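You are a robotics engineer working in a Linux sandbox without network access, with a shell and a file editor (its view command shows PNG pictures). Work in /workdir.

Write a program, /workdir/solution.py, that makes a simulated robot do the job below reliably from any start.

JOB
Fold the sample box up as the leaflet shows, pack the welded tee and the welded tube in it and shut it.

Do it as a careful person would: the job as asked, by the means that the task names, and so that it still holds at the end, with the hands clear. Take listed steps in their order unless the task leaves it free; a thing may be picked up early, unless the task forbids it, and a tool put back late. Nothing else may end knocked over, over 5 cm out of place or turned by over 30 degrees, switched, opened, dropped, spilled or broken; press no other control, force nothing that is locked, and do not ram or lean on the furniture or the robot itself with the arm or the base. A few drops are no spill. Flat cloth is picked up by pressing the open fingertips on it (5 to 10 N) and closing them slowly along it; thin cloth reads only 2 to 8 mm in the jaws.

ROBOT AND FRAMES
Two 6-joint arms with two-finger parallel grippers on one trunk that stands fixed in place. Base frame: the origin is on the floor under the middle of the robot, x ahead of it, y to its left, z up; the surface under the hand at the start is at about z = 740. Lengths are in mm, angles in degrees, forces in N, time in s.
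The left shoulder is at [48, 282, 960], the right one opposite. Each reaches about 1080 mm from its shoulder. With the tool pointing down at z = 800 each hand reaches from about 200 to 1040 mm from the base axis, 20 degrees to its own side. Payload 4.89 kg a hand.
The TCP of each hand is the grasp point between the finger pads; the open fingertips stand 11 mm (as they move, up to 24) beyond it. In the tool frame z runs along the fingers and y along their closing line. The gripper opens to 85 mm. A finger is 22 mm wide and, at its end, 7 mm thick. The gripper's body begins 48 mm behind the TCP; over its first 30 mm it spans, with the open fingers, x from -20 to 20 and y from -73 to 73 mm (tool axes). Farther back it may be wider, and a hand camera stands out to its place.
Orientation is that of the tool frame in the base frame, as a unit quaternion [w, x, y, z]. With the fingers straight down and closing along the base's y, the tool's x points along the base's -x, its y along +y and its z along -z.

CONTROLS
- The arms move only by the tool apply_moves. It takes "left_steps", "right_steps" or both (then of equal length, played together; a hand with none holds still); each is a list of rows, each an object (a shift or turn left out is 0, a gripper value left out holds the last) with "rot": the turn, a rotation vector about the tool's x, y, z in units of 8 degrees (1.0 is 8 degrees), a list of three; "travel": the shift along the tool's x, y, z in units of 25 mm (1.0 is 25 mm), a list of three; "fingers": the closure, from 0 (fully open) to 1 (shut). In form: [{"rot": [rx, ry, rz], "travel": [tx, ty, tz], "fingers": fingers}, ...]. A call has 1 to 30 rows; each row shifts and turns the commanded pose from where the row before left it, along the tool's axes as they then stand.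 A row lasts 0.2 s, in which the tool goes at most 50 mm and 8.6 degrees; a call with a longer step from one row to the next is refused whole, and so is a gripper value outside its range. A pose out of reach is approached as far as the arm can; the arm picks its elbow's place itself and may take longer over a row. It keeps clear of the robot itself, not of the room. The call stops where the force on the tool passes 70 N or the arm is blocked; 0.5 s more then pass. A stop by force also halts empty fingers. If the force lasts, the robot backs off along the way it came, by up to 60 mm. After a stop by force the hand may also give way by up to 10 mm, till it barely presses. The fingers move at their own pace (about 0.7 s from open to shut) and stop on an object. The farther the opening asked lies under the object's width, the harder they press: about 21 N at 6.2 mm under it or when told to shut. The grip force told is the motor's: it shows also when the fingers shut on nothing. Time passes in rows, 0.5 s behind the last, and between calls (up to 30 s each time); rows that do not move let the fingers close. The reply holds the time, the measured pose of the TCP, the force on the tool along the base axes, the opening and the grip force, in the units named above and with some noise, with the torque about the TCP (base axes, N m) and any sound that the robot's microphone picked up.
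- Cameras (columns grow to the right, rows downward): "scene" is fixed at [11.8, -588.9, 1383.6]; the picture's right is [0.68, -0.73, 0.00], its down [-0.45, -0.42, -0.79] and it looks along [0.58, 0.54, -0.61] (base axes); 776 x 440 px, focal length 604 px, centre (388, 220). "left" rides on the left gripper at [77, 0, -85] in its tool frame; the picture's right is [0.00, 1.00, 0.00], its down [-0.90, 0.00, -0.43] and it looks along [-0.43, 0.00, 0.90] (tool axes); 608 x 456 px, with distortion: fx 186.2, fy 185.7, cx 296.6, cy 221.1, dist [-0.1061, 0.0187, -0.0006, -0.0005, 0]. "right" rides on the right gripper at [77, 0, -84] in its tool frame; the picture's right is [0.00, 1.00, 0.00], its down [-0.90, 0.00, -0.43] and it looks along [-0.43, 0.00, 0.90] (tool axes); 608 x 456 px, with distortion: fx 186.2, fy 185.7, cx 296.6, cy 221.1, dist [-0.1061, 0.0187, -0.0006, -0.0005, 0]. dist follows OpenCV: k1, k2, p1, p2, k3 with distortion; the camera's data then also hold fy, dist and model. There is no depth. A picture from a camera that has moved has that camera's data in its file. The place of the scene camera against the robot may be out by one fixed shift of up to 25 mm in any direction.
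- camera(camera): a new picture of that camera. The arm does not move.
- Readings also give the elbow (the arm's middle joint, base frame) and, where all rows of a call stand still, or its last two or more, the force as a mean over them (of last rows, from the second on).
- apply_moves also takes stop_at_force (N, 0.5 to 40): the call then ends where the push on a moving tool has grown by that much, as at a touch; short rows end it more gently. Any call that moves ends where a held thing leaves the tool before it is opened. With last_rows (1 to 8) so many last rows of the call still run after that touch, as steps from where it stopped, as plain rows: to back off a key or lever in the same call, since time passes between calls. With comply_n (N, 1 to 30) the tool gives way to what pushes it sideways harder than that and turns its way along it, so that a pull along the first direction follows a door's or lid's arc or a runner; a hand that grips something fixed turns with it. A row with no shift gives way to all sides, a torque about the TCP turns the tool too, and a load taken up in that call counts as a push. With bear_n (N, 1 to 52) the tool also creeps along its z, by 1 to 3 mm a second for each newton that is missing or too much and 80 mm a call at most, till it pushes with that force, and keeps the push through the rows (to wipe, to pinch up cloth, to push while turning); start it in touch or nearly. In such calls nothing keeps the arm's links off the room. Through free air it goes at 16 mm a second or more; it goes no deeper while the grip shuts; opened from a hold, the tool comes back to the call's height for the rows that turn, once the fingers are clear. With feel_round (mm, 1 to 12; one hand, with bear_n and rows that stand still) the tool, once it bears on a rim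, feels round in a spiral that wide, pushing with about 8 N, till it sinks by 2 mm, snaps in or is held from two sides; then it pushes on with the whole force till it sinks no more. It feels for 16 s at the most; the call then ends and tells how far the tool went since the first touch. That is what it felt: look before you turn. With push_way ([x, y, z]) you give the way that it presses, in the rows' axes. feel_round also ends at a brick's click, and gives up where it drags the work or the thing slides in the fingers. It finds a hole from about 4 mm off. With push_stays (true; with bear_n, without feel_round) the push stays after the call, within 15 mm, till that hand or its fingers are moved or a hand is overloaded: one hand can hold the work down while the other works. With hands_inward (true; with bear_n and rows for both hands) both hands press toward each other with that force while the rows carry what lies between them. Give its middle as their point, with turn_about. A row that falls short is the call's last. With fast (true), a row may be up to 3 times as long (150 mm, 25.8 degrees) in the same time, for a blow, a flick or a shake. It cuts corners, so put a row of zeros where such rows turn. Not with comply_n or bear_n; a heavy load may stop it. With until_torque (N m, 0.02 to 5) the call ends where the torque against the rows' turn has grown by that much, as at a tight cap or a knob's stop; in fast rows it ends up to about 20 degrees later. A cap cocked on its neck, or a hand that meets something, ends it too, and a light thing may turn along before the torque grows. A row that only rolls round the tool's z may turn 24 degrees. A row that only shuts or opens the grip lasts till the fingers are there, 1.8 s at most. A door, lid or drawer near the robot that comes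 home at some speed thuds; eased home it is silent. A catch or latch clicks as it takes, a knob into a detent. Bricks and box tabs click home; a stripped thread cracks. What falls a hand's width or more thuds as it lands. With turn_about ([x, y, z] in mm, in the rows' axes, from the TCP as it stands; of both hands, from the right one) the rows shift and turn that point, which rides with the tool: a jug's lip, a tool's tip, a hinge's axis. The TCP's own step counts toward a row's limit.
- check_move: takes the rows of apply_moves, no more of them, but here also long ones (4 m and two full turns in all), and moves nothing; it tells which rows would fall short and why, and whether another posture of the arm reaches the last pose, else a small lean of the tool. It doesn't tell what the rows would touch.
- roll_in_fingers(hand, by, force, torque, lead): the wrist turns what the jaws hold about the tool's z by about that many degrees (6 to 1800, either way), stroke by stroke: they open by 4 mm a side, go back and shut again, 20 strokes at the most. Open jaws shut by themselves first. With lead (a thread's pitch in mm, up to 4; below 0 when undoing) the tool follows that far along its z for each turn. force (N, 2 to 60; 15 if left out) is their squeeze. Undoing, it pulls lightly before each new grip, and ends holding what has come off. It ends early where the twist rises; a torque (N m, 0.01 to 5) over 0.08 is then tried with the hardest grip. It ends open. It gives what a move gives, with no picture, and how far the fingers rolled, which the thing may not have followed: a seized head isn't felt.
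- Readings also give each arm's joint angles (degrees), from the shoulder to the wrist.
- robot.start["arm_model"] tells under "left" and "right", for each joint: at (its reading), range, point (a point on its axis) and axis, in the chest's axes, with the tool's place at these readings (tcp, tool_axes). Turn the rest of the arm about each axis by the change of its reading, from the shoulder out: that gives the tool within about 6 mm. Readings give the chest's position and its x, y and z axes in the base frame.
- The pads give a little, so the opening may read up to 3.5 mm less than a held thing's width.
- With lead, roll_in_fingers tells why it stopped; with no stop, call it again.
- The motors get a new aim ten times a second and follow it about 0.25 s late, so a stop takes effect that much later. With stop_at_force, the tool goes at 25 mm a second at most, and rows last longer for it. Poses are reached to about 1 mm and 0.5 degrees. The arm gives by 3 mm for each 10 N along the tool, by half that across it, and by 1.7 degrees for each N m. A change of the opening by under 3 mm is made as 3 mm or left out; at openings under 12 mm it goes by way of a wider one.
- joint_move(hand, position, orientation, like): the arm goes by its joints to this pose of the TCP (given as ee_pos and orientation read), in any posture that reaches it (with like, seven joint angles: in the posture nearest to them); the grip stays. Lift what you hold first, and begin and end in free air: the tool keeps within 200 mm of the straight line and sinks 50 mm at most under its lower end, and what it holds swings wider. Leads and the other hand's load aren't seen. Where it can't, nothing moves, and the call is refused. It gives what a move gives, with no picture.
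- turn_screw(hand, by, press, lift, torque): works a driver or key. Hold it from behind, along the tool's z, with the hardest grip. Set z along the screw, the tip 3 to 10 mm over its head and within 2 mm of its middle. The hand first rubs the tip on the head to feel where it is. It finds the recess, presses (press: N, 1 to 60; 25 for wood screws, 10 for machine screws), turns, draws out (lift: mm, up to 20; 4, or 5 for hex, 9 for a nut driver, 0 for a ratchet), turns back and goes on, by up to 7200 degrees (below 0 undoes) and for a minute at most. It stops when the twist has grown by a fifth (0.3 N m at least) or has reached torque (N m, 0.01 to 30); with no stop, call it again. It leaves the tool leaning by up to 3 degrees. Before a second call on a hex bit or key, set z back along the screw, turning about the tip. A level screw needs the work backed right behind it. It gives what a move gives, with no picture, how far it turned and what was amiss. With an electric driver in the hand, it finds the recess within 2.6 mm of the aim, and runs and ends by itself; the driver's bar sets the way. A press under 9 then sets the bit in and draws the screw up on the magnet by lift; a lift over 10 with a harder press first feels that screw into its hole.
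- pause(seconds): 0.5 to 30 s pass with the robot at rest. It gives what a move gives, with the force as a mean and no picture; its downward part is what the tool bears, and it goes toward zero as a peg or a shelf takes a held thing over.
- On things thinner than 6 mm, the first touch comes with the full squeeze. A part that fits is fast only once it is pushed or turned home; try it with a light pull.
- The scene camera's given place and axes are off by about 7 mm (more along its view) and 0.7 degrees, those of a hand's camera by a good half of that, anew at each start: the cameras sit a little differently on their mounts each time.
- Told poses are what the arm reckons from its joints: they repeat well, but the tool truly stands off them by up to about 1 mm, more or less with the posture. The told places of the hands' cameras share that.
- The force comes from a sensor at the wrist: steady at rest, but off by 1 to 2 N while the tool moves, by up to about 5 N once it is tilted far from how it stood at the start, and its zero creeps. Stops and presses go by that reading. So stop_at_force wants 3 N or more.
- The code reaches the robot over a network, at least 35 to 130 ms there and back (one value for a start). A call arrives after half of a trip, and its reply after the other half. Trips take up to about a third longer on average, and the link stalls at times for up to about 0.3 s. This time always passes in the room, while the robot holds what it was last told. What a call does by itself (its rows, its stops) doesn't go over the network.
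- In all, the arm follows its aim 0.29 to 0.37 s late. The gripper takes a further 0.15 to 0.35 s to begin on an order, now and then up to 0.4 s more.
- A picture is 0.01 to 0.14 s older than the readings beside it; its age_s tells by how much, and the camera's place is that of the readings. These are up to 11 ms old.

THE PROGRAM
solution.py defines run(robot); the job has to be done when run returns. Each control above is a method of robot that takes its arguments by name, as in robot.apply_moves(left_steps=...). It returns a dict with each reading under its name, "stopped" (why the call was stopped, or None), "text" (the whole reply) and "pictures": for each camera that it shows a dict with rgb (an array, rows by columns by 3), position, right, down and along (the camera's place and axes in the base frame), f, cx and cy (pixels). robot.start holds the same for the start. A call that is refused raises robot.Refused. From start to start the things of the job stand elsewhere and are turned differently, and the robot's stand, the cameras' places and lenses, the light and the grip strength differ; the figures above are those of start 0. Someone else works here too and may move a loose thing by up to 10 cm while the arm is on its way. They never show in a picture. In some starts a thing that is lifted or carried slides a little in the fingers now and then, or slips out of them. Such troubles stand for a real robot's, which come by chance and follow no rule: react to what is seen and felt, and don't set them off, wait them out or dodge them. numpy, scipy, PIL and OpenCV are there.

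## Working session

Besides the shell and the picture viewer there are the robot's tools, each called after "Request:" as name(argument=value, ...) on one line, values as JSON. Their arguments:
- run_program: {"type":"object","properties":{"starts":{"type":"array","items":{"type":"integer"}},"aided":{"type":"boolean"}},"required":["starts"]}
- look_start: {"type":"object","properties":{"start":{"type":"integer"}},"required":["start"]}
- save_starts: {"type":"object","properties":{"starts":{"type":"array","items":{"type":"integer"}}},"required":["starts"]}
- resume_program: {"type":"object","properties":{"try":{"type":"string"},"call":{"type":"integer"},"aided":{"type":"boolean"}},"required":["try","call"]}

Start 0 reads:
t: 0.0
left_ee_pos: [595.2, 239.9, 1077.2]
left_orientation: [-0.001, -0.001, 1.0, 0.0]
left_wrist_force: [0.0, 0.0, 0.0]
left_wrist_torque: [0.0, 0.0, 0.0]
left_gripper_width: 85.3
left_grasp_force: 0.0
left_joint angles: [4.9, 8.4, 0.0, 90.6, 98.9, 90.0, 5.0]
left_elbow: [121.0, 407.9, 1380.1]
right_ee_pos: [595.8, -344.5, 1080.6]
right_orientation: [0.0, 0.0, 1.0, 0.0]
right_wrist_force: [0.0, 0.0, 0.0]
right_wrist_torque: [0.0, 0.0, 0.0]
right_gripper_width: 85.3
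right_grasp_force: 0.0
right_joint angles: [-6.3, 5.0, 0.0, 94.0, 98.9, 90.0, -6.4]
right_elbow: [98.0, -416.9, 1383.1]
chest position: [-0.1, -0.0, 959.8]
chest axes: [[1.0, 0.0004, 0.0], [-0.0004, 1.0, 0.0], [0.0, 0.0, 1.0]]
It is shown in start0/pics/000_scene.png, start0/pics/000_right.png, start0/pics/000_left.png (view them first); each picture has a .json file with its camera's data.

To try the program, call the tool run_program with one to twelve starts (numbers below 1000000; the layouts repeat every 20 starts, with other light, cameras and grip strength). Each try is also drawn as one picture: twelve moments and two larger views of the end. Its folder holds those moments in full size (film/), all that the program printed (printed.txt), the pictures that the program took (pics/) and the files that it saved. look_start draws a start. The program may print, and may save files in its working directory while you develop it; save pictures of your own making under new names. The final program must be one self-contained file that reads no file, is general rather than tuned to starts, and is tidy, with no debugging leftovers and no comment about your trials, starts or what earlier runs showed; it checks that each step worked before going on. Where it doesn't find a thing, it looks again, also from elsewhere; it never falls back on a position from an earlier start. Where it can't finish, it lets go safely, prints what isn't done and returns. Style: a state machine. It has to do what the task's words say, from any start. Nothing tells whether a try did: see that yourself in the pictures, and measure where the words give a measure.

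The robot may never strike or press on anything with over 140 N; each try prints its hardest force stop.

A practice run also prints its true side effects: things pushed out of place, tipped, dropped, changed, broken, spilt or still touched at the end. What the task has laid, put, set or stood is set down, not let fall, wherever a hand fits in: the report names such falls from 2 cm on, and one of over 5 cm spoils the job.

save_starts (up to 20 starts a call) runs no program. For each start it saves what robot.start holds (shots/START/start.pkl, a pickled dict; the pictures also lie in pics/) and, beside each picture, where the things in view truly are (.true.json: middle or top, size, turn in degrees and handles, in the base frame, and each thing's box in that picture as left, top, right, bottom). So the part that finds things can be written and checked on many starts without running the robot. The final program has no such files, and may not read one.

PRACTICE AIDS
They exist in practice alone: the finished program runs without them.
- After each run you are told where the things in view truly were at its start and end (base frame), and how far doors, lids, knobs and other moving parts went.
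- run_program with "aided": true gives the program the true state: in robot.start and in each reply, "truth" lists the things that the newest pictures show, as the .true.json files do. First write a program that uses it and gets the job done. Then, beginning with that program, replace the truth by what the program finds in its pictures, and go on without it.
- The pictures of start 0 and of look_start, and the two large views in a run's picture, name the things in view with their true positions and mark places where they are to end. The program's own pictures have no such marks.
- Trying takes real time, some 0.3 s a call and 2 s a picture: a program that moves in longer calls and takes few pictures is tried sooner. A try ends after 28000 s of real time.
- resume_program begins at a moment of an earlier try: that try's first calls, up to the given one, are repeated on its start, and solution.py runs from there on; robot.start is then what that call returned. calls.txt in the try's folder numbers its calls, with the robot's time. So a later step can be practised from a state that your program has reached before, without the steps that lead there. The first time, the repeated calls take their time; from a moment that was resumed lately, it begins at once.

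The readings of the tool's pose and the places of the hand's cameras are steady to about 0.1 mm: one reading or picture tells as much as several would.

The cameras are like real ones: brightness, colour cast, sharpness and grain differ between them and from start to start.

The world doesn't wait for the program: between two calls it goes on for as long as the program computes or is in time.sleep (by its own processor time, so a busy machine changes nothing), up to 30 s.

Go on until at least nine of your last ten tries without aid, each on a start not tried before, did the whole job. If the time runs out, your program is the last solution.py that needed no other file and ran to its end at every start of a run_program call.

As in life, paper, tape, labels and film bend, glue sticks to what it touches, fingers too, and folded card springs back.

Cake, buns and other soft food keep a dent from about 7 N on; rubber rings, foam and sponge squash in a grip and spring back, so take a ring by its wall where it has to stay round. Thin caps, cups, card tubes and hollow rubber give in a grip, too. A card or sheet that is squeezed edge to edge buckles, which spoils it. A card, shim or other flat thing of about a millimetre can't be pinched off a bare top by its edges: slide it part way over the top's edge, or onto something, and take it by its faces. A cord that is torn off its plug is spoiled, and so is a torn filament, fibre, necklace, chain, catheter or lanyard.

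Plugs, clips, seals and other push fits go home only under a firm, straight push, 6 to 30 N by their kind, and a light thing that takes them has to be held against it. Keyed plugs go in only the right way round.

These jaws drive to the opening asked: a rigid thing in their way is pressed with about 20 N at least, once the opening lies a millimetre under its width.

```bash
cd /workdir; ls -laR . | head -100; cat start0/pics/*.json; nproc; free -g; python3 -V
```

```text
.:
total 16
drwxr-xr-x  4 agent agent 4096 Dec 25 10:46 .
drwxr-xr-x 22 root  root  4096 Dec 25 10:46 ..
drwxr-xr-x  2 agent agent 4096 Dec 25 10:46 pics
drwxr-xr-x  3 agent agent 4096 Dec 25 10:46 start0

./pics:
total 8
drwxr-xr-x 2 agent agent 4096 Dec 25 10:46 .
drwxr-xr-x 4 agent agent 4096 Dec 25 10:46 ..

./start0:
total 12
drwxr-xr-x 3 agent agent 4096 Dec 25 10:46 .
drwxr-xr-x 4 agent agent 4096 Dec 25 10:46 ..
drwxr-xr-x 2 agent agent 4096 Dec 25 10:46 pics

./start0/pics:
total 1272
drwxr-xr-x 2 agent agent   4096 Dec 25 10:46 .
drwxr-xr-x 3 agent agent   4096 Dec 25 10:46 ..
-rw-r--r-- 1 agent agent    274 Jan  1  1970 000_left.json
-rw-r--r-- 1 agent agent 411877 Jan  1  1970 000_left.png
-rw-r--r-- 1 agent agent    273 Jan  1  1970 000_right.json
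-rw-r--r-- 1 agent agent 440120 Jan  1  1970 000_right.png
-rw-r--r-- 1 agent agent    195 Jan  1  1970 000_scene.json
-rw-r--r-- 1 agent agent 423095 Jan  1  1970 000_scene.png
{"position": [518.2, 239.0, 1161.2], "right": [-0.0025, 1.0, -0.0004], "down": [0.9039, 0.0024, 0.4278], "along": [0.4278, 0.0006, -0.9039], "f": 186.2, "cx": 296.6, "cy": 221.1, "fy": 185.7, "dist": [-0.1061, 0.0187, -0.0006, -0.0005, 0], "model": "radial", "age_s": 0.132}{"position": [518.8, -344.8, 1164.8], "right": [-0.001, 1.0, -0.0003], "down": [0.9035, 0.001, 0.4286], "along": [0.4286, 0.0002, -0.9035], "f": 186.2, "cx": 296.6, "cy": 221.1, "fy": 185.7, "dist": [-0.1061, 0.0187, -0.0006, -0.0005, 0], "model": "radial", "age_s": 0.137}{"position": [11.8, -588.9, 1383.6], "right": [0.6795, -0.7336, 0.0], "down": [-0.4505, -0.4173, -0.7892], "along": [0.579, 0.5363, -0.6141], "f": 604.4, "cx": 388.0, "cy": 220.0, "age_s": 0.135}2
               total        used        free      shared  buff/cache   available
Mem:               3           0           3           0           0           3
Swap:              0           0           0
Python 3.13.15
```

View /workdir/start0/pics/000_scene.png

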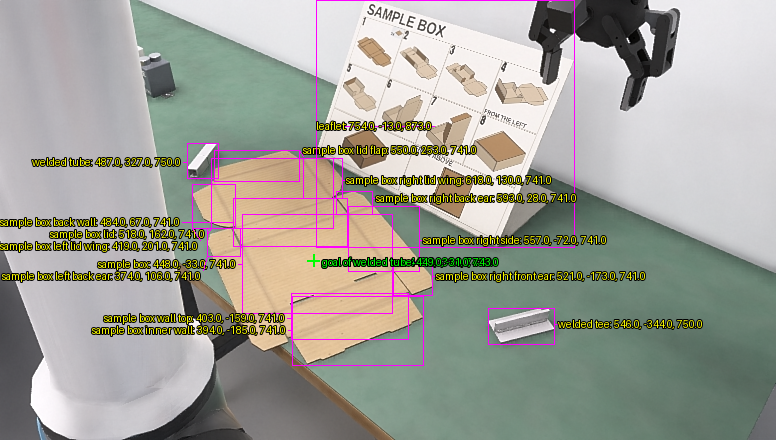

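View /workdir/start0/pics/000_right.png

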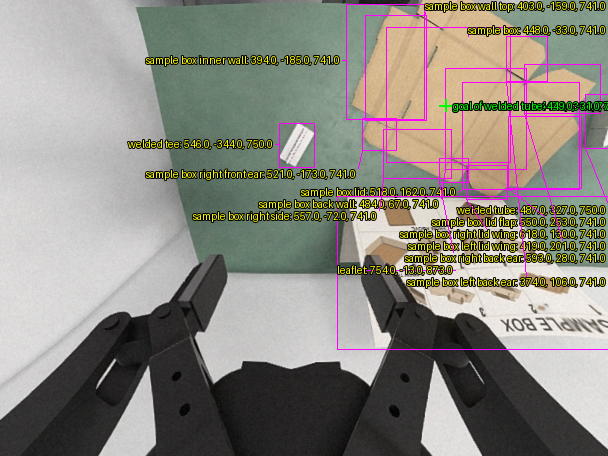

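View /workdir/start0/pics/000_left.png

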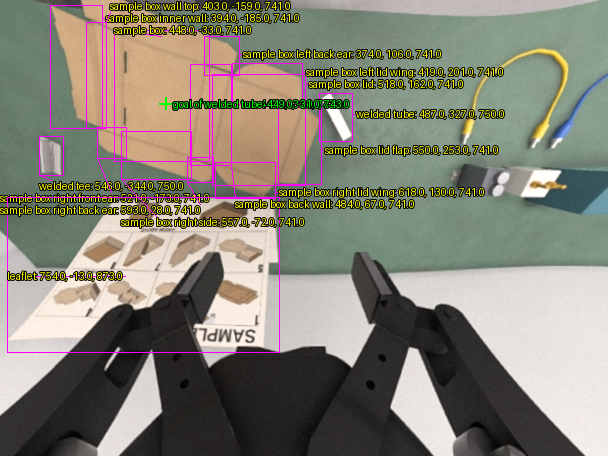

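Request:
save_starts(starts=[0,1,2,3,4,5,6,7,8,9,10,11,12,13,14,15,16,17,18,19])

```text
shots/0: start.pkl, pics/000_scene.true.json, pics/000_right.true.json, pics/000_left.true.json
shots/1: start.pkl, pics/000_scene.true.json, pics/000_right.true.json, pics/000_left.true.json
shots/2: start.pkl, pics/000_scene.true.json, pics/000_right.true.json, pics/000_left.true.json
shots/3: start.pkl, pics/000_scene.true.json, pics/000_right.true.json, pics/000_left.true.json
shots/4: start.pkl, pics/000_scene.true.json, pics/000_right.true.json, pics/000_left.true.json
shots/5: start.pkl, pics/000_scene.true.json, pics/000_right.true.json, pics/000_left.true.json
shots/6: start.pkl, pics/000_scene.true.json, pics/000_right.true.json, pics/000_left.true.json
shots/7: start.pkl, pics/000_scene.true.json, pics/000_right.true.json, pics/000_left.true.json
shots/8: start.pkl, pics/000_scene.true.json, pics/000_right.true.json, pics/000_left.true.json
shots/9: start.pkl, pics/000_scene.true.json, pics/000_right.true.json, pics/000_left.true.json
shots/10: start.pkl, pics/000_scene.true.json, pics/000_right.true.json, pics/000_left.true.json
shots/11: start.pkl, pics/000_scene.true.json, pics/000_right.true.json, pics/000_left.true.json
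shots/12: start.pkl, pics/000_scene.true.json, pics/000_right.true.json, pics/000_left.true.json
shots/13: start.pkl, pics/000_scene.true.json, pics/000_right.true.json, pics/000_left.true.json
shots/14: start.pkl, pics/000_scene.true.json, pics/000_right.true.json, pics/000_left.true.json
shots/15: start.pkl, pics/000_scene.true.json, pics/000_right.true.json, pics/000_left.true.json
shots/16: start.pkl, pics/000_scene.true.json, pics/000_right.true.json, pics/000_left.true.json
shots/17: start.pkl, pics/000_scene.true.json, pics/000_right.true.json, pics/000_left.true.json
shots/18: start.pkl, pics/000_scene.true.json, pics/000_right.true.json, pics/000_left.true.json
shots/19: start.pkl, pics/000_scene.true.json, pics/000_right.true.json, pics/000_left.true.json
```

```bash
cd /workdir; ls -R shots/0; cat shots/0/pics/000_scene.true.json; echo; cat shots/0/pics/000_left.true.json | head -c 3000; python3 -c "
import pickle
d=pickle.load(open('shots/0/start.pkl','rb'))
for k,v in d.items():
    if k=='pictures':
        for c,p in v.items(): print(c,{a:(b if a!='rgb' else b.shape) for a,b in p.items()})
    else: print(k,v)
"; pip list 2>/dev/null
```

```text
shots/0:
pics
start.pkl

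shots/0/pics:
000_left.json
000_left.png
000_left.true.json
000_right.json
000_right.png
000_right.true.json
000_scene.json
000_scene.png
000_scene.true.json
{"time_s": 0.0, "things": [{"name": "sample box", "centre": [448.0, -33.0, 741.0], "size": [183.0, 163.0, 3.0], "yaw": -20.0, "tilt": 0, "foot_top_z": [740.0, 743.0], "box": [242, 214, 392, 313]}, {"name": "welded tee", "centre": [546.0, -344.0, 750.0], "size": [80.0, 40.0, 21.0], "yaw": -30.0, "tilt": 0, "foot_top_z": [740.0, 761.0], "box": [488, 308, 554, 344]}, {"name": "sample box inside", "top": [449.0, -31.0, 743.0], "size": [156.0, 126.0], "yaw": -20.0}, {"name": "welded tube", "centre": [487.0, 327.0, 750.0], "size": [90.0, 20.0, 20.0], "yaw": -147.0, "tilt": 0, "foot_top_z": [740.0, 760.0], "box": [187, 143, 218, 178]}, {"name": "sample box lid flap", "centre": [550.0, 253.0, 741.0], "handles": [[555.0, 265.0, 741.0]], "moves": "turns", "axis": [0.94, -0.34, 0.0], "pivot": [543.0, 234.0, 741.0], "now": 0.0, "shut_open": [90.0, 0.0], "box": [214, 150, 299, 181]}, {"name": "sample box lid", "centre": [518.0, 162.0, 741.0], "moves": "turns", "axis": [0.94, -0.34, 0.0], "pivot": [492.0, 90.0, 741.0], "now": 0.0, "shut_open": [90.0, 0.0], "box": [211, 158, 333, 228]}, {"name": "sample box right lid wing", "centre": [618.0, 130.0, 741.0], "handles": [[636.0, 136.0, 741.0]], "moves": "turns", "axis": [-0.34, -0.94, 0.0], "pivot": [600.0, 133.0, 741.0], "now": 0.0, "shut_open": [90.0, 0.0], "box": [303, 158, 342, 198]}, {"name": "sample box left lid wing", "centre": [419.0, 201.0, 741.0], "handles": [[410.0, 216.0, 741.0]], "moves": "turns", "axis": [0.34, 0.94, 0.0], "pivot": [436.0, 192.0, 741.0], "now": 0.0, "shut_open": [90.0, 0.0], "box": [192, 184, 235, 228]}, {"name": "sample box right front ear", "centre":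 [521.0, -173.0, 741.0], "handles": [[509.0, -193.0, 741.0]], "moves": "turns", "axis": [-0.94, 0.34, 0.0], "pivot": [532.0, -146.0, 741.0], "now": -0.0, "shut_open": [90.0, 0.0], "box": [393, 261, 432, 295]}, {"name": "leaflet", "centre": [754.0, -13.0, 873.0], "size": [420.0, 193.0, 265.0], "yaw": -89.0, "tilt": 0, "foot_top_z": [740.0, 1005.0], "box": [316, 0, 574, 247]}, {"name": "sample box back wall", "centre": [484.0, 67.0, 741.0], "moves": "turns", "axis": [0.94, -0.34, 0.0], "pivot": [475.0, 44.0, 741.0], "now": -0.0, "shut_open": [90.0, 0.0], "box": [233, 198, 347, 246]}, {"name": "sample box right back ear", "centre": [593.0, 28.0, 741.0], "handles": [[596.0, 49.0, 741.0]], "moves": "turns", "axis": [0.94, -0.34, 0.0], "pivot": [584.0, 2.0, 741.0], "now": 0.0, "shut_open": [90.0, 0.0], "box": [336, 191, 372, 214]}, {"name": "sample box left back ear", "centre": [374.0, 106.0, 741.0], "handles": [[391.0, 122.0, 741.0]], "moves": "turns", "axis": [0.94, -0.34, 0.0], "pivot": [364.0, 80.0, 741.0], "now": 0.0, "shut_open": [90.0, 0.0], "box": [207, 228, 240, 256]}, {"name": "sample box inner wall", "centre": [394.0, -185.0, 741.0], "handles": [[388.0, -200.0, 741.0]], "moves": "turns", "axis": [-0.94, 0.34, 0.0], "pivot": [402.0, -162.0, 741.0], "now": 0.0, "shut_open": [90.0, 0.0], "box": [292, 296, 423, 365]}, {"name": "sample box wall top", "centre": [403.0, -159.0, 741.0], "moves": "turns", "axis": [-0.94, 0.34, 0.0], "pivot": [404.0, -156.0, 741.0], "now": -0.0, "shut_open": [90.0, 0.0], "box": [291, 293, 408, 339]}, {"name": "sample box right side", "centre": [557.0, -72.0, 741.0], "moves": "turns", "axis": [-0.34, -0.94, 0.0], "pivot": [534.0, -64.0, 741.0], "now": 0.0, "shut_open": [90.0, 0.0], "box": [348, 206, 419, 271]}]}
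{"time_s": 0.0, "things": [{"name": "sample box", "centre": [448.0, -33.0, 741.0], "size": [183.0, 163.0, 3.0], "yaw": -20.0, "tilt": 0, "foot_top_z": [740.0, 743.0], "box": [114, 30, 209, 161]}, {"name": "welded tee", "centre": [546.0, -344.0, 750.0], "size": [80.0, 40.0, 21.0], "yaw": -30.0, "tilt": 0, "foot_top_z": [740.0, 761.0], "box": [39, 136, 63, 175]}, {"name": "sample box inside", "top": [449.0, -31.0, 743.0], "size": [156.0, 126.0], "yaw": -20.0}, {"name": "welded tube", "centre": [487.0, 327.0, 750.0], "size": [90.0, 20.0, 20.0], "yaw": -147.0, "tilt": 0, "foot_top_z": [740.0, 760.0], "box": [319, 93, 352, 141]}, {"name": "sample box lid flap", "centre": [550.0, 253.0, 741.0], "handles": [[555.0, 265.0, 741.0]], "moves": "turns", "axis": [0.94, -0.34, 0.0], "pivot": [543.0, 234.0, 741.0], "now": 0.0, "shut_open": [90.0, 0.0], "box": [278, 107, 321, 184]}, {"name": "sample box lid", "centre": [518.0, 162.0, 741.0], "moves": "turns", "axis": [0.94, -0.34, 0.0], "pivot": [492.0, 90.0, 741.0], "now": 0.0, "shut_open": [90.0, 0.0], "box": [212, 74, 305, 185]}, {"name": "sample box right lid wing", "centre": [618.0, 130.0, 741.0], "handles": [[636.0, 136.0, 741.0]], "moves": "turns", "axis": [-0.34, -0.94, 0.0], "pivot": [600.0, 133.0, 741.0], "now": 0.0, "shut_open": [90.0, 0.0], "box": [215, 162, 275, 198]}, {"name": "sample box left lid wing", "centre": [419.0, 201.0, 741.0], "handles": [[410.0, 216.0, 741.0]], "moves": "turns", "axis": [0.34, 0.94, 0.0], "pivot": [436.0, 192.0, 741.0], "now": 0.0, "shut_open": [90.0, 0.0], "box": [232, 63, 302, 104]}, {"name": "sample box right front ear", "centre": [521.0, -173.0, 741.0], "handles": [[509.0, -193.0, 741.0]], "moves": "turns", "axis": [-0.94, 0.34, 0.0], "pivot": [532.0, -146.0, 741.0], "now": -0.0, "shut_open":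 [90.0, 0.0], "box": [97, 127, 126, 158]}, {"name": "leaflet", "centre": [754.0, -13.0, 873.0], "size": [420.0, 193.0, 265.0], "yaw": -89.0, "tilt": 0, "foot_top_z": [740.0, 1005.0], "box": [7, 197, 279, 352]}, {"name": "sample box back wall", "centre": [484.0, 67.0, 741.0], "moves": "turns", "axis": [0.94, -0.34, 0.0], "pivot": [475.0, 44.0, 741.0], "now": -0.0, "shut_open": [90.0, 0.0], "box": [190, 64, 231, 165]}, {"name": "sample box right back ear", "centre": [593.0, 28.0, 741.0], "handles": [[596.0, 49.0, 741.0]], "moves": "turns", "axis": [0.94, -0.34, 0.0], "pivot": [584.0, 2.0, 741.0], "now": 0.0, "shut_open": [90.0, 0.0], "box": [187, 157, 213, 182]}, {"name": "sample box left back ear", "centre": [374.0, 106.0, 741.0], "handles": [[391.0, 122.0, 741.0]], "moves": "turns", "axis": [0.94, -0.34, 0.0], "pivot": [364.0, 80.0, 741.0], "now": 0.0, "shut_open": [90.0, 0.0], "box": [204, 36, 239, 75]}, {"name": "sample box inner wall", "centre": [394.0, -185.0, 741.0], "handles": [[388.0, -200.0, 741.0]], "moves": "turns", "axis": [-0.94, 0.34, 0.0], "pivot": [402.0, -162.0, 741.0], "now": 0.0, "shut_open": [90.0, 0.0], "box": [50, 5, 102, 128]}, {"name": "sample box wall top"stopped None
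text t: 0.0
left_ee_pos: [595.2, 239.9, 1077.2]
left_orientation: [-0.001, -0.001, 1.0, 0.0]
left_wrist_force: [0.0, 0.0, 0.0]
left_wrist_torque: [0.0, 0.0, 0.0]
left_gripper_width: 85.3
left_grasp_force: 0.0
left_joint angles: [4.9, 8.4, 0.0, 90.6, 98.9, 90.0, 5.0]
left_elbow: [121.0, 407.9, 1380.1]
right_ee_pos: [595.8, -344.5, 1080.6]
right_orientation: [0.0, 0.0, 1.0, 0.0]
right_wrist_force: [0.0, 0.0, 0.0]
right_wrist_torque: [0.0, 0.0, 0.0]
right_gripper_width: 85.3
right_grasp_force: 0.0
right_joint angles: [-6.3, 5.0, 0.0, 94.0, 98.9, 90.0, -6.4]
right_elbow: [98.0, -416.9, 1383.1]
chest position: [-0.1, -0.0, 959.8]
chest axes: [[1.0, 0.0004, 0.0], [-0.0004, 1.0, 0.0], [0.0, 0.0, 1.0]]
t 0.0
left_ee_pos [595.2, 239.9, 1077.2]
left_orientation [-0.001, -0.001, 1.0, 0.0]
left_wrist_force [0.0, 0.0, 0.0]
left_wrist_torque [0.0, 0.0, 0.0]
left_gripper_width 85.3
left_grasp_force 0.0
left_joint angles [4.9, 8.4, 0.0, 90.6, 98.9, 90.0, 5.0]
left_elbow [121.0, 407.9, 1380.1]
right_ee_pos [595.8, -344.5, 1080.6]
right_orientation [0.0, 0.0, 1.0, 0.0]
right_wrist_force [0.0, 0.0, 0.0]
right_wrist_torque [0.0, 0.0, 0.0]
right_gripper_width 85.3
right_grasp_force 0.0
right_joint angles [-6.3, 5.0, 0.0, 94.0, 98.9, 90.0, -6.4]
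right_elbow [98.0, -416.9, 1383.1]
chest position [-0.1, -0.0, 959.8]
chest axes [[1.0, 0.0004, 0.0], [-0.0004, 1.0, 0.0], [0.0, 0.0, 1.0]]
scene {'position': array([  11.8, -588.9, 1383.6]), 'right': array([ 0.6795, -0.7336,  0.    ]), 'down': array([-0.4505, -0.4173, -0.7892]), 'along': array([ 0.579 ,  0.5363, -0.6141]), 'f': 604.4, 'cx': 388.0, 'cy': 220.0, 'age_s': 0.135, 'rgb': (440, 776, 3)}
right {'position': array([ 518.8, -344.8, 1164.8]), 'right': array([-1.e-03,  1.e+00, -3.e-04]), 'down': array([0.9035, 0.001 , 0.4286]), 'along': array([ 4.286e-01,  2.000e-04, -9.035e-01]), 'f': 186.2, 'cx': 296.6, 'cy': 221.1, 'fy': 185.7, 'dist': array([-0.1061,  0.0187, -0.0006, -0.0005,  0.    ]), 'model': 'radial', 'age_s': 0.137, 'rgb': (456, 608, 3)}
left {'position': array([ 518.2,  239. , 1161.2]), 'right': array([-2.5e-03,  1.0e+00, -4.0e-04]), 'down': array([0.9039, 0.0024, 0.4278]), 'along': array([ 4.278e-01,  6.000e-04, -9.039e-01]), 'f': 186.2, 'cx': 296.6, 'cy': 221.1, 'fy': 185.7, 'dist': array([-0.1061,  0.0187, -0.0006, -0.0005,  0.    ]), 'model': 'radial', 'age_s': 0.132, 'rgb': (456, 608, 3)}
arm_model {'left': {'at': [4.89, 8.39, 0.0, 90.6, 98.88, 89.99, 4.99], 'range': [[-170.0, 170.0], [-95.0, 112.0], [0.0, 0.0], [2.0, 164.0], [-66.0, 273.0], [-170.0, 170.0], [-175.0, 175.0]], 'point': [[60.0, 420.0, 0.0], [48.2, 282.5, 0.0], [48.2, 282.5, 0.0], [121.2, 407.7, 420.5], [506.9, 374.8, 359.2], [496.1, 248.2, 359.2], [595.6, 239.7, 259.0]], 'axis': [[0.0, 0.0, -1.0], [0.0852, 0.9964, 0.0], [0.0, 0.0, 0.0], [0.0852, 0.9964, 0.0], [-0.0852, -0.9964, 0.0], [0.9964, -0.0852, -0.0018], [0.0018, 0.0, 1.0]], 'slides': [False, False, False, False, False, False, False], 'tcp': [595.3, 239.7, 117.0], 'tool_axes': [[-1.0, -0.0018, 0.0018], [-0.0018, 1.0, 0.0], [-0.0018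, 0.0, -1.0]]}, 'right': {'at': [-6.35, 5.0, 0.0, 93.95, 98.94, 90.0, -6.35], 'range': [[-170.0, 170.0], [-95.0, 112.0], [0.0, 0.0], [2.0, 164.0], [-66.0, 273.0], [-170.0, 170.0], [-175.0, 175.0]], 'point': [[60.0, -420.0, 0.0], [75.3, -282.8, 0.0], [75.3, -282.8, 0.0], [97.6, -417.1, 423.4], [482.4, -459.9, 362.4], [496.5, -333.7, 362.4], [595.8, -344.8, 262.4]], 'axis': [[0.0, 0.0, 1.0], [0.1105, 0.9939, 0.0], [0.0, 0.0, 0.0], [0.1105, 0.9939, 0.0], [-0.1105, -0.9939, 0.0], [-0.9939, 0.1105, 0.0002], [-0.0002, 0.0, -1.0]], 'slides': [False, False, False, False, False, False, False], 'tcp': [595.8, -344.8, 120.3], 'tool_axes': [[-1.0, -0.0001, 0.0002], [-0.0001, 1.0, 0.0], [-0.0002, 0.0, -1.0]]}}
```

```bash
cd /workdir; pip list 2>/dev/null; python3 -c "import cv2, scipy, numpy; print(cv2.__version__, scipy.__version__, numpy.__version__)"; python3 -c "import mujoco" ; python3 -c "import matplotlib"; which gcc g++; mkdir -p tmp; python3 -c "
from PIL import Image
im=Image.open('shots/0/pics/000_scene.png'); print(im.size)
im.crop((300,0,600,260)).resize((1500,1300),Image.LANCZOS).save('tmp/leaf.png')
im.resize((1552,880),Image.LANCZOS).save('tmp/s.png')
"
```

```text
4.12.0 1.16.1 2.3.5
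(776, 440)Traceback (most recent call last):
  File "<string>", line 1, in <module>
    import matplotlib
ModuleNotFoundError: No module named 'matplotlib'
which: no gcc in (/usr/local/sbin:/usr/local/bin:/usr/sbin:/usr/bin:/sbin:/bin)
which: no g++ in (/usr/local/sbin:/usr/local/bin:/usr/sbin:/usr/bin:/sbin:/bin)
```

View /workdir/tmp/leaf.png

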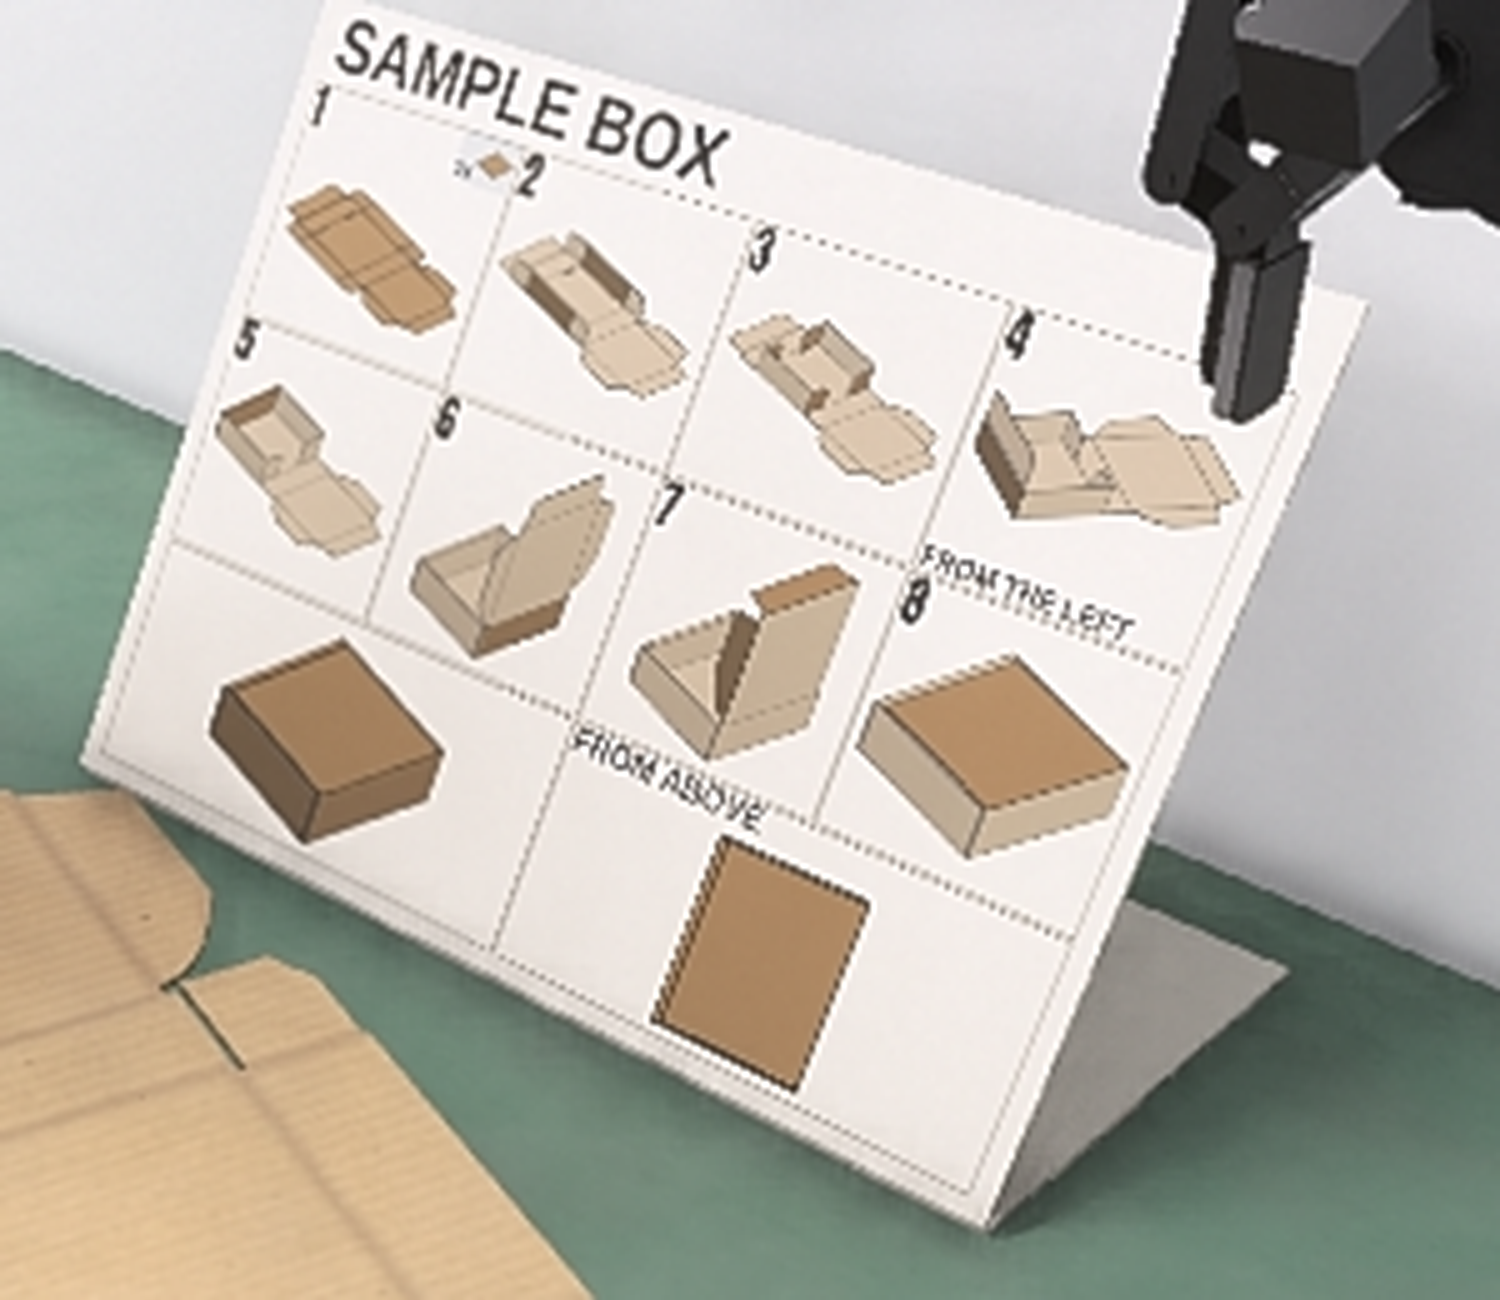

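View /workdir/tmp/s.png

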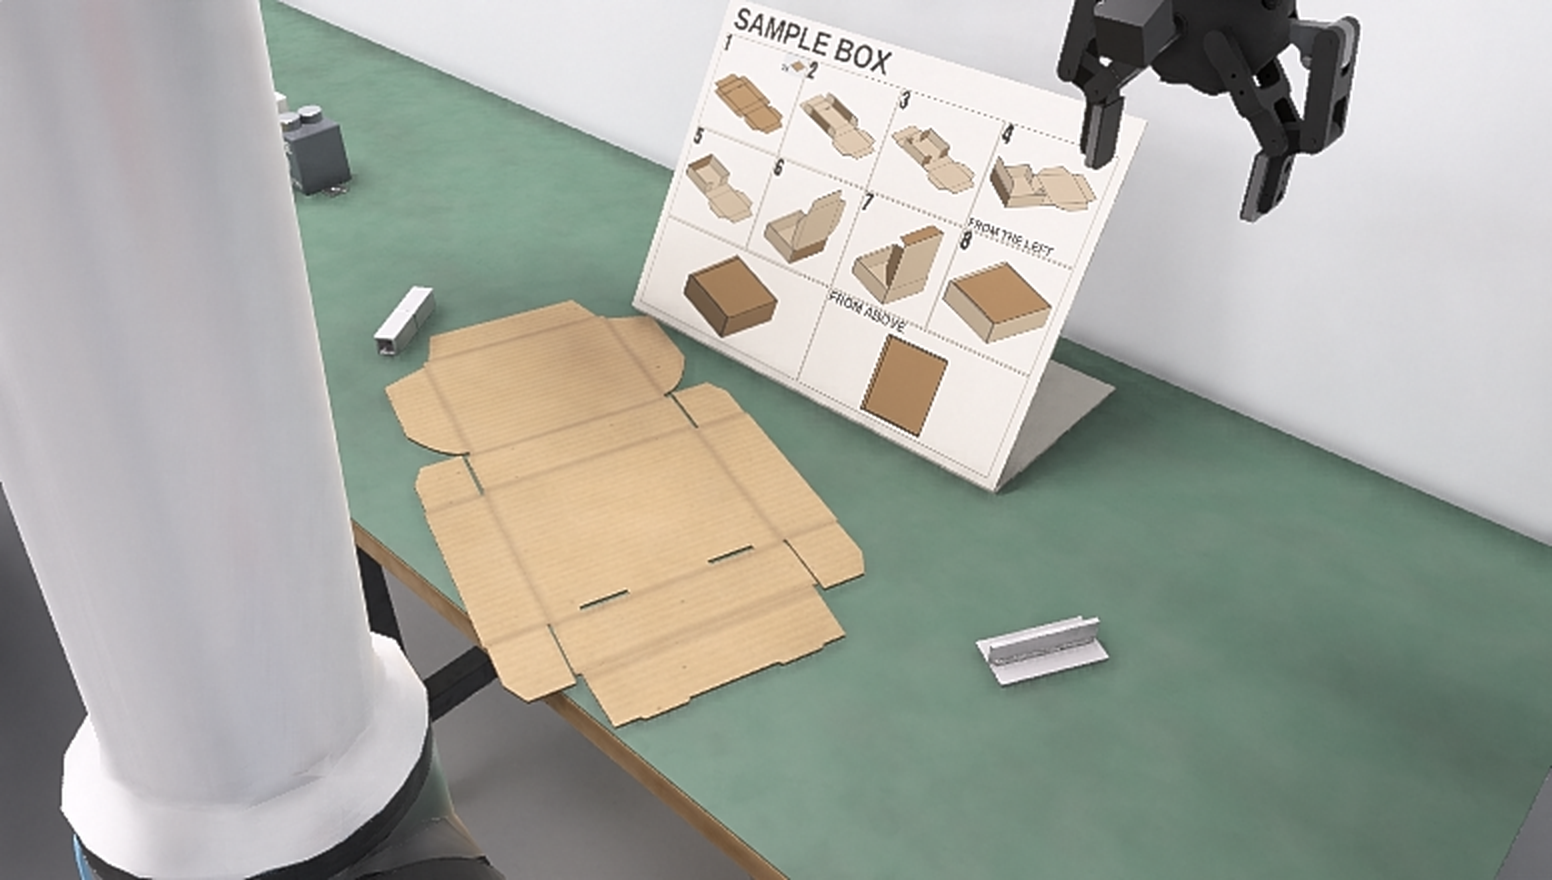

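```bash
cd /workdir; python3 -c "
from PIL import Image
for k in range(2):
    W=Image.new('RGB',(776*3,440*4))
    for i in range(12):
        s=k*12+i
        if s>=20: break
        W.paste(Image.open(f'shots/{s}/pics/000_scene.png').resize((776,440)),((i%3)*776,(i//3)*440))
    W.save(f'tmp/all{k}.png')
import json,pickle
for s in range(20):
    T={}
    for c in ['scene','left','right']:
        for t in json.load(open(f'shots/{s}/pics/000_{c}.true.json'))['things']: T[t['name']]=t
    d=pickle.load(open(f'shots/{s}/start.pkl','rb'))
    print(s,[ (n[-6:],T[n]['centre'],T[n]['size'],T[n]['yaw']) for n in ['sample box','welded tee','welded tube','leaflet'] if n in T])
    print('    ',[n for n in T if not n.startswith('sample')], d['left_ee_pos'],d['right_ee_pos'],d['chest position'], d['pictures']['scene']['position'])
"
```

```text
0 [('le box', [448.0, -33.0, 741.0], [183.0, 163.0, 3.0], -20.0), ('ed tee', [546.0, -344.0, 750.0], [80.0, 40.0, 21.0], -30.0), ('d tube', [487.0, 327.0, 750.0], [90.0, 20.0, 20.0], -147.0), ('eaflet', [754.0, -13.0, 873.0], [420.0, 193.0, 265.0], -89.0)]
     ['welded tee', 'welded tube', 'leaflet'] [595.2, 239.9, 1077.2] [595.8, -344.5, 1080.6] [-0.1, -0.0, 959.8] [  11.8 -588.9 1383.6]
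1 [('le box', [491.0, 70.0, 741.0], [183.0, 163.0, 3.0], 0.0), ('ed tee', [471.0, -298.0, 750.0], [80.0, 40.0, 21.0], 55.0), ('d tube', [393.0, 436.0, 750.0], [90.0, 20.0, 20.0], -96.0), ('eaflet', [762.0, 90.0, 873.0], [420.0, 193.0, 265.0], -91.0)]
     ['welded tee', 'welded tube', 'leaflet'] [551.2, 400.3, 1069.6] [552.6, -92.3, 1071.9] [-0.2, -0.3, 960.1] [  55.1    5.  1721.4]
2 [('le box', [408.0, 65.0, 741.0], [183.0, 163.0, 3.0], 5.0), ('ed tee', [607.0, -299.0, 750.0], [80.0, 40.0, 21.0], -19.0), ('d tube', [490.0, 498.0, 750.0], [90.0, 20.0, 20.0], 15.0), ('eaflet', [720.0, 46.0, 873.0], [420.0, 193.0, 265.0], -92.0)]
     ['welded tee', 'welded tube', 'leaflet', 'yellow plug'] [624.4, 416.1, 985.4] [549.4, -115.5, 1046.2] [0.0, -0.0, 960.0] [  97.2  827.9 1403.9]
3 [('le box', [468.0, -41.0, 741.0], [183.0, 163.0, 3.0], 17.0), ('ed tee', [327.0, -296.0, 750.0], [80.0, 40.0, 21.0], 152.0), ('d tube', [574.0, 280.0, 750.0], [90.0, 20.0, 20.0], 84.0), ('eaflet', [727.0, 2.0, 873.0], [420.0, 193.0, 265.0], -89.0)]
     ['welded tee', 'welded tube', 'leaflet'] [619.2, 248.4, 1043.8] [546.8, -242.6, 993.2] [-0.1, -0.0, 959.8] [ -20.1  972.  1478.1]
4 [('le box', [600.0, -7.0, 741.0], [183.0, 163.0, 3.0], 16.0), ('ed tee', [682.0, -359.0, 750.0], [80.0, 40.0, 21.0], 163.0), ('d tube', [712.0, 364.0, 750.0], [90.0, 20.0, 20.0], -1.0)]
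     ['welded tee', 'welded tube'] [566.1, 225.1, 1061.6] [620.2, -276.9, 1024.8] [0.1, 0.0, 960.0] [ 233.2 -667.8 1359.5]
5 [('le box', [491.0, -98.0, 741.0], [183.0, 163.0, 3.0], 26.0), ('ed tee', [602.0, -387.0, 750.0], [80.0, 40.0, 21.0], 39.0), ('d tube', [509.0, 312.0, 750.0], [90.0, 20.0, 20.0], 152.0), ('eaflet', [822.0, -89.0, 873.0], [420.0, 193.0, 265.0], -90.0)]
     ['welded tee', 'welded tube', 'leaflet'] [525.6, 194.3, 1071.1] [683.5, -349.2, 1024.7] [0.0, -0.1, 960.1] [ 135.1  609.8 1363.4]
6 [('le box', [478.0, -122.0, 741.0], [183.0, 163.0, 3.0], 3.0), ('ed tee', [616.0, -494.0, 750.0], [80.0, 40.0, 21.0], -148.0), ('d tube', [467.0, 309.0, 750.0], [90.0, 20.0, 20.0], 88.0), ('eaflet', [758.0, -122.0, 873.0], [420.0, 193.0, 265.0], -90.0)]
     ['welded tee', 'welded tube', 'leaflet'] [634.1, 117.7, 1018.1] [529.2, -333.7, 1019.4] [0.0, -0.1, 960.2] [ 176.4  641.3 1443.1]
7 [('le box', [576.0, -132.0, 741.0], [183.0, 163.0, 3.0], 7.0), ('ed tee', [535.0, -410.0, 750.0], [80.0, 40.0, 21.0], 77.0), ('d tube', [510.0, 354.0, 750.0], [90.0, 20.0, 20.0], -9.0)]
     ['welded tee', 'welded tube'] [596.7, 168.4, 1022.0] [541.4, -377.4, 977.2] [-0.2, -0.0, 959.9] [ 199.8  656.9 1365.2]
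8 [('le box', [575.0, -95.0, 741.0], [183.0, 163.0, 3.0], -12.0), ('ed tee', [610.0, -363.0, 750.0], [80.0, 40.0, 21.0], -33.0), ('d tube', [590.0, 336.0, 750.0], [90.0, 20.0, 20.0], 25.0), ('eaflet', [872.0, -38.0, 873.0], [420.0, 193.0, 265.0], -88.0)]
     ['welded tee', 'welded tube', 'leaflet'] [531.2, 177.5, 1044.2] [695.3, -323.9, 982.9] [0.1, -0.0, 960.0] [ 314.5  -52.5 1725.2]
9 [('le box', [527.0, -54.0, 741.0], [183.0, 163.0, 3.0], -15.0), ('ed tee', [608.0, -318.0, 750.0], [80.0, 40.0, 21.0], -58.0), ('d tube', [560.0, 356.0, 750.0], [90.0, 20.0, 20.0], 169.0), ('eaflet', [818.0, -102.0, 873.0], [420.0, 193.0, 265.0], -86.0)]
     ['welded tee', 'welded tube', 'leaflet'] [591.6, 223.6, 1066.9] [612.5, -308.8, 1017.8] [0.2, -0.1, 959.9] [ 137.6  332.8 1600.8]
10 [('le box', [431.0, -48.0, 741.0], [183.0, 163.0, 3.0], 10.0), ('ed tee', [561.0, -343.0, 750.0], [80.0, 40.0, 21.0], -175.0), ('d tube', [441.0, 414.0, 750.0], [90.0, 20.0, 20.0], 70.0), ('eaflet', [753.0, 26.0, 873.0], [420.0, 193.0, 265.0], -96.0)]
     ['welded tee', 'welded tube', 'leaflet'] [596.4, 250.4, 1072.5] [558.3, -293.5, 1014.7] [-0.2, -0.0, 960.0] [ -41.   654.2 1374.8]
11 [('le box', [557.0, 40.0, 741.0], [183.0, 163.0, 3.0], -13.0), ('ed tee', [535.0, -240.0, 750.0], [80.0, 40.0, 21.0], -29.0), ('d tube', [792.0, 351.0, 750.0], [90.0, 20.0, 20.0], -170.0)]
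     ['welded tee', 'welded tube'] [666.8, 353.4, 1032.1] [533.6, -170.8, 1081.0] [-0.1, 0.1, 960.0] [ 260.4  -67.4 1694.9]
12 [('le box', [526.0, 20.0, 741.0], [183.0, 163.0, 3.0], -11.0), ('ed tee', [722.0, -265.0, 750.0], [80.0, 40.0, 21.0], -47.0), ('d tube', [486.0, 440.0, 750.0], [90.0, 20.0, 20.0], -65.0), ('eaflet', [816.0, 38.0, 873.0], [420.0, 193.0, 265.0], -93.0)]
     ['welded tee', 'welded tube', 'leaflet', 'yellow plug'] [630.3, 393.0, 1052.6] [623.7, -255.8, 991.0] [0.1, 0.0, 960.2] [ 160.4  172.9 1764.7]
13 [('le box', [442.0, -124.0, 741.0], [183.0, 163.0, 3.0], 21.0), ('ed tee', [348.0, -379.0, 750.0], [80.0, 40.0, 21.0], 144.0), ('d tube', [345.0, 311.0, 750.0], [90.0, 20.0, 20.0], -29.0), ('eaflet', [716.0, -145.0, 873.0], [420.0, 193.0, 265.0], -87.0)]
     ['welded tee', 'welded tube', 'leaflet'] [553.5, 88.0, 998.8] [494.2, -426.5, 1014.7] [-0.2, -0.1, 960.0] [ 200.9 -260.3 1737.1]
14 [('le box', [598.0, -42.0, 741.0], [183.0, 163.0, 3.0], 161.0), ('ed tee', [597.0, -433.0, 750.0], [80.0, 40.0, 21.0], 0.0), ('d tube', [607.0, 269.0, 750.0], [90.0, 20.0, 20.0], 127.0), ('eaflet', [880.0, -72.0, 873.0], [420.0, 193.0, 265.0], -91.0)]
     ['welded tee', 'welded tube', 'leaflet'] [524.9, 196.8, 1015.8] [683.7, -319.1, 1042.1] [0.0, 0.0, 959.9] [  16.2 -618.1 1253.3]
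15 [('le box', [520.0, -108.0, 741.0], [183.0, 163.0, 3.0], 24.0), ('ed tee', [597.0, -391.0, 750.0], [80.0, 40.0, 21.0], 9.0), ('d tube', [564.0, 232.0, 750.0], [90.0, 20.0, 20.0], -28.0), ('eaflet', [824.0, -70.0, 873.0], [420.0, 193.0, 265.0], -91.0)]
     ['welded tee', 'welded tube', 'leaflet'] [602.3, 79.9, 1026.6] [694.7, -373.0, 1006.6] [0.1, -0.0, 960.0] [ 129.7  530.5 1317. ]
16 [('le box', [426.0, 16.0, 741.0], [183.0, 163.0, 3.0], 9.0), ('ed tee', [423.0, -209.0, 750.0], [80.0, 40.0, 21.0], 172.0), ('d tube', [478.0, 397.0, 750.0], [90.0, 20.0, 20.0], -27.0), ('eaflet', [711.0, 12.0, 873.0], [420.0, 193.0, 265.0], -86.0)]
     ['welded tee', 'welded tube', 'leaflet'] [679.2, 411.5, 1049.0] [695.5, -184.6, 973.3] [0.1, -0.0, 960.0] [ 229.6  -42.7 1719.5]
17 [('le box', [468.0, -58.0, 741.0], [183.0, 163.0, 3.0], -13.0), ('ed tee', [469.0, -381.0, 750.0], [80.0, 40.0, 21.0], -105.0), ('d tube', [552.0, 345.0, 750.0], [90.0, 20.0, 20.0], -148.0)]
     ['welded tee', 'welded tube'] [525.0, 194.0, 1060.5] [518.4, -213.2, 1039.6] [0.0, -0.1, 960.0] [ 204.1  -86.5 1730.2]
18 [('le box', [394.0, 18.0, 741.0], [183.0, 163.0, 3.0], 17.0), ('ed tee', [628.0, -315.0, 750.0], [80.0, 40.0, 21.0], -76.0), ('d tube', [455.0, 382.0, 750.0], [90.0, 20.0, 20.0], -95.0), ('eaflet', [707.0, 61.0, 873.0], [420.0, 193.0, 265.0], -88.0)]
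     ['welded tee', 'welded tube', 'leaflet'] [533.4, 330.0, 1034.4] [652.0, -285.8, 1048.6] [-0.2, -0.1, 960.0] [ 135.7 -645.2 1464.2]
19 [('le box', [428.0, 109.0, 741.0], [183.0, 163.0, 3.0], 22.0), ('ed tee', [576.0, -271.0, 750.0], [80.0, 40.0, 21.0], 50.0), ('d tube', [515.0, 446.0, 750.0], [90.0, 20.0, 20.0], -58.0), ('eaflet', [710.0, 145.0, 873.0], [420.0, 193.0, 265.0], -91.0)]
     ['welded tee', 'welded tube', 'yellow plug', 'leaflet'] [548.0, 467.0, 1038.0] [655.6, -183.9, 1062.7] [0.0, -0.1, 960.0] [ 247.5  831.7 1378.5]
```

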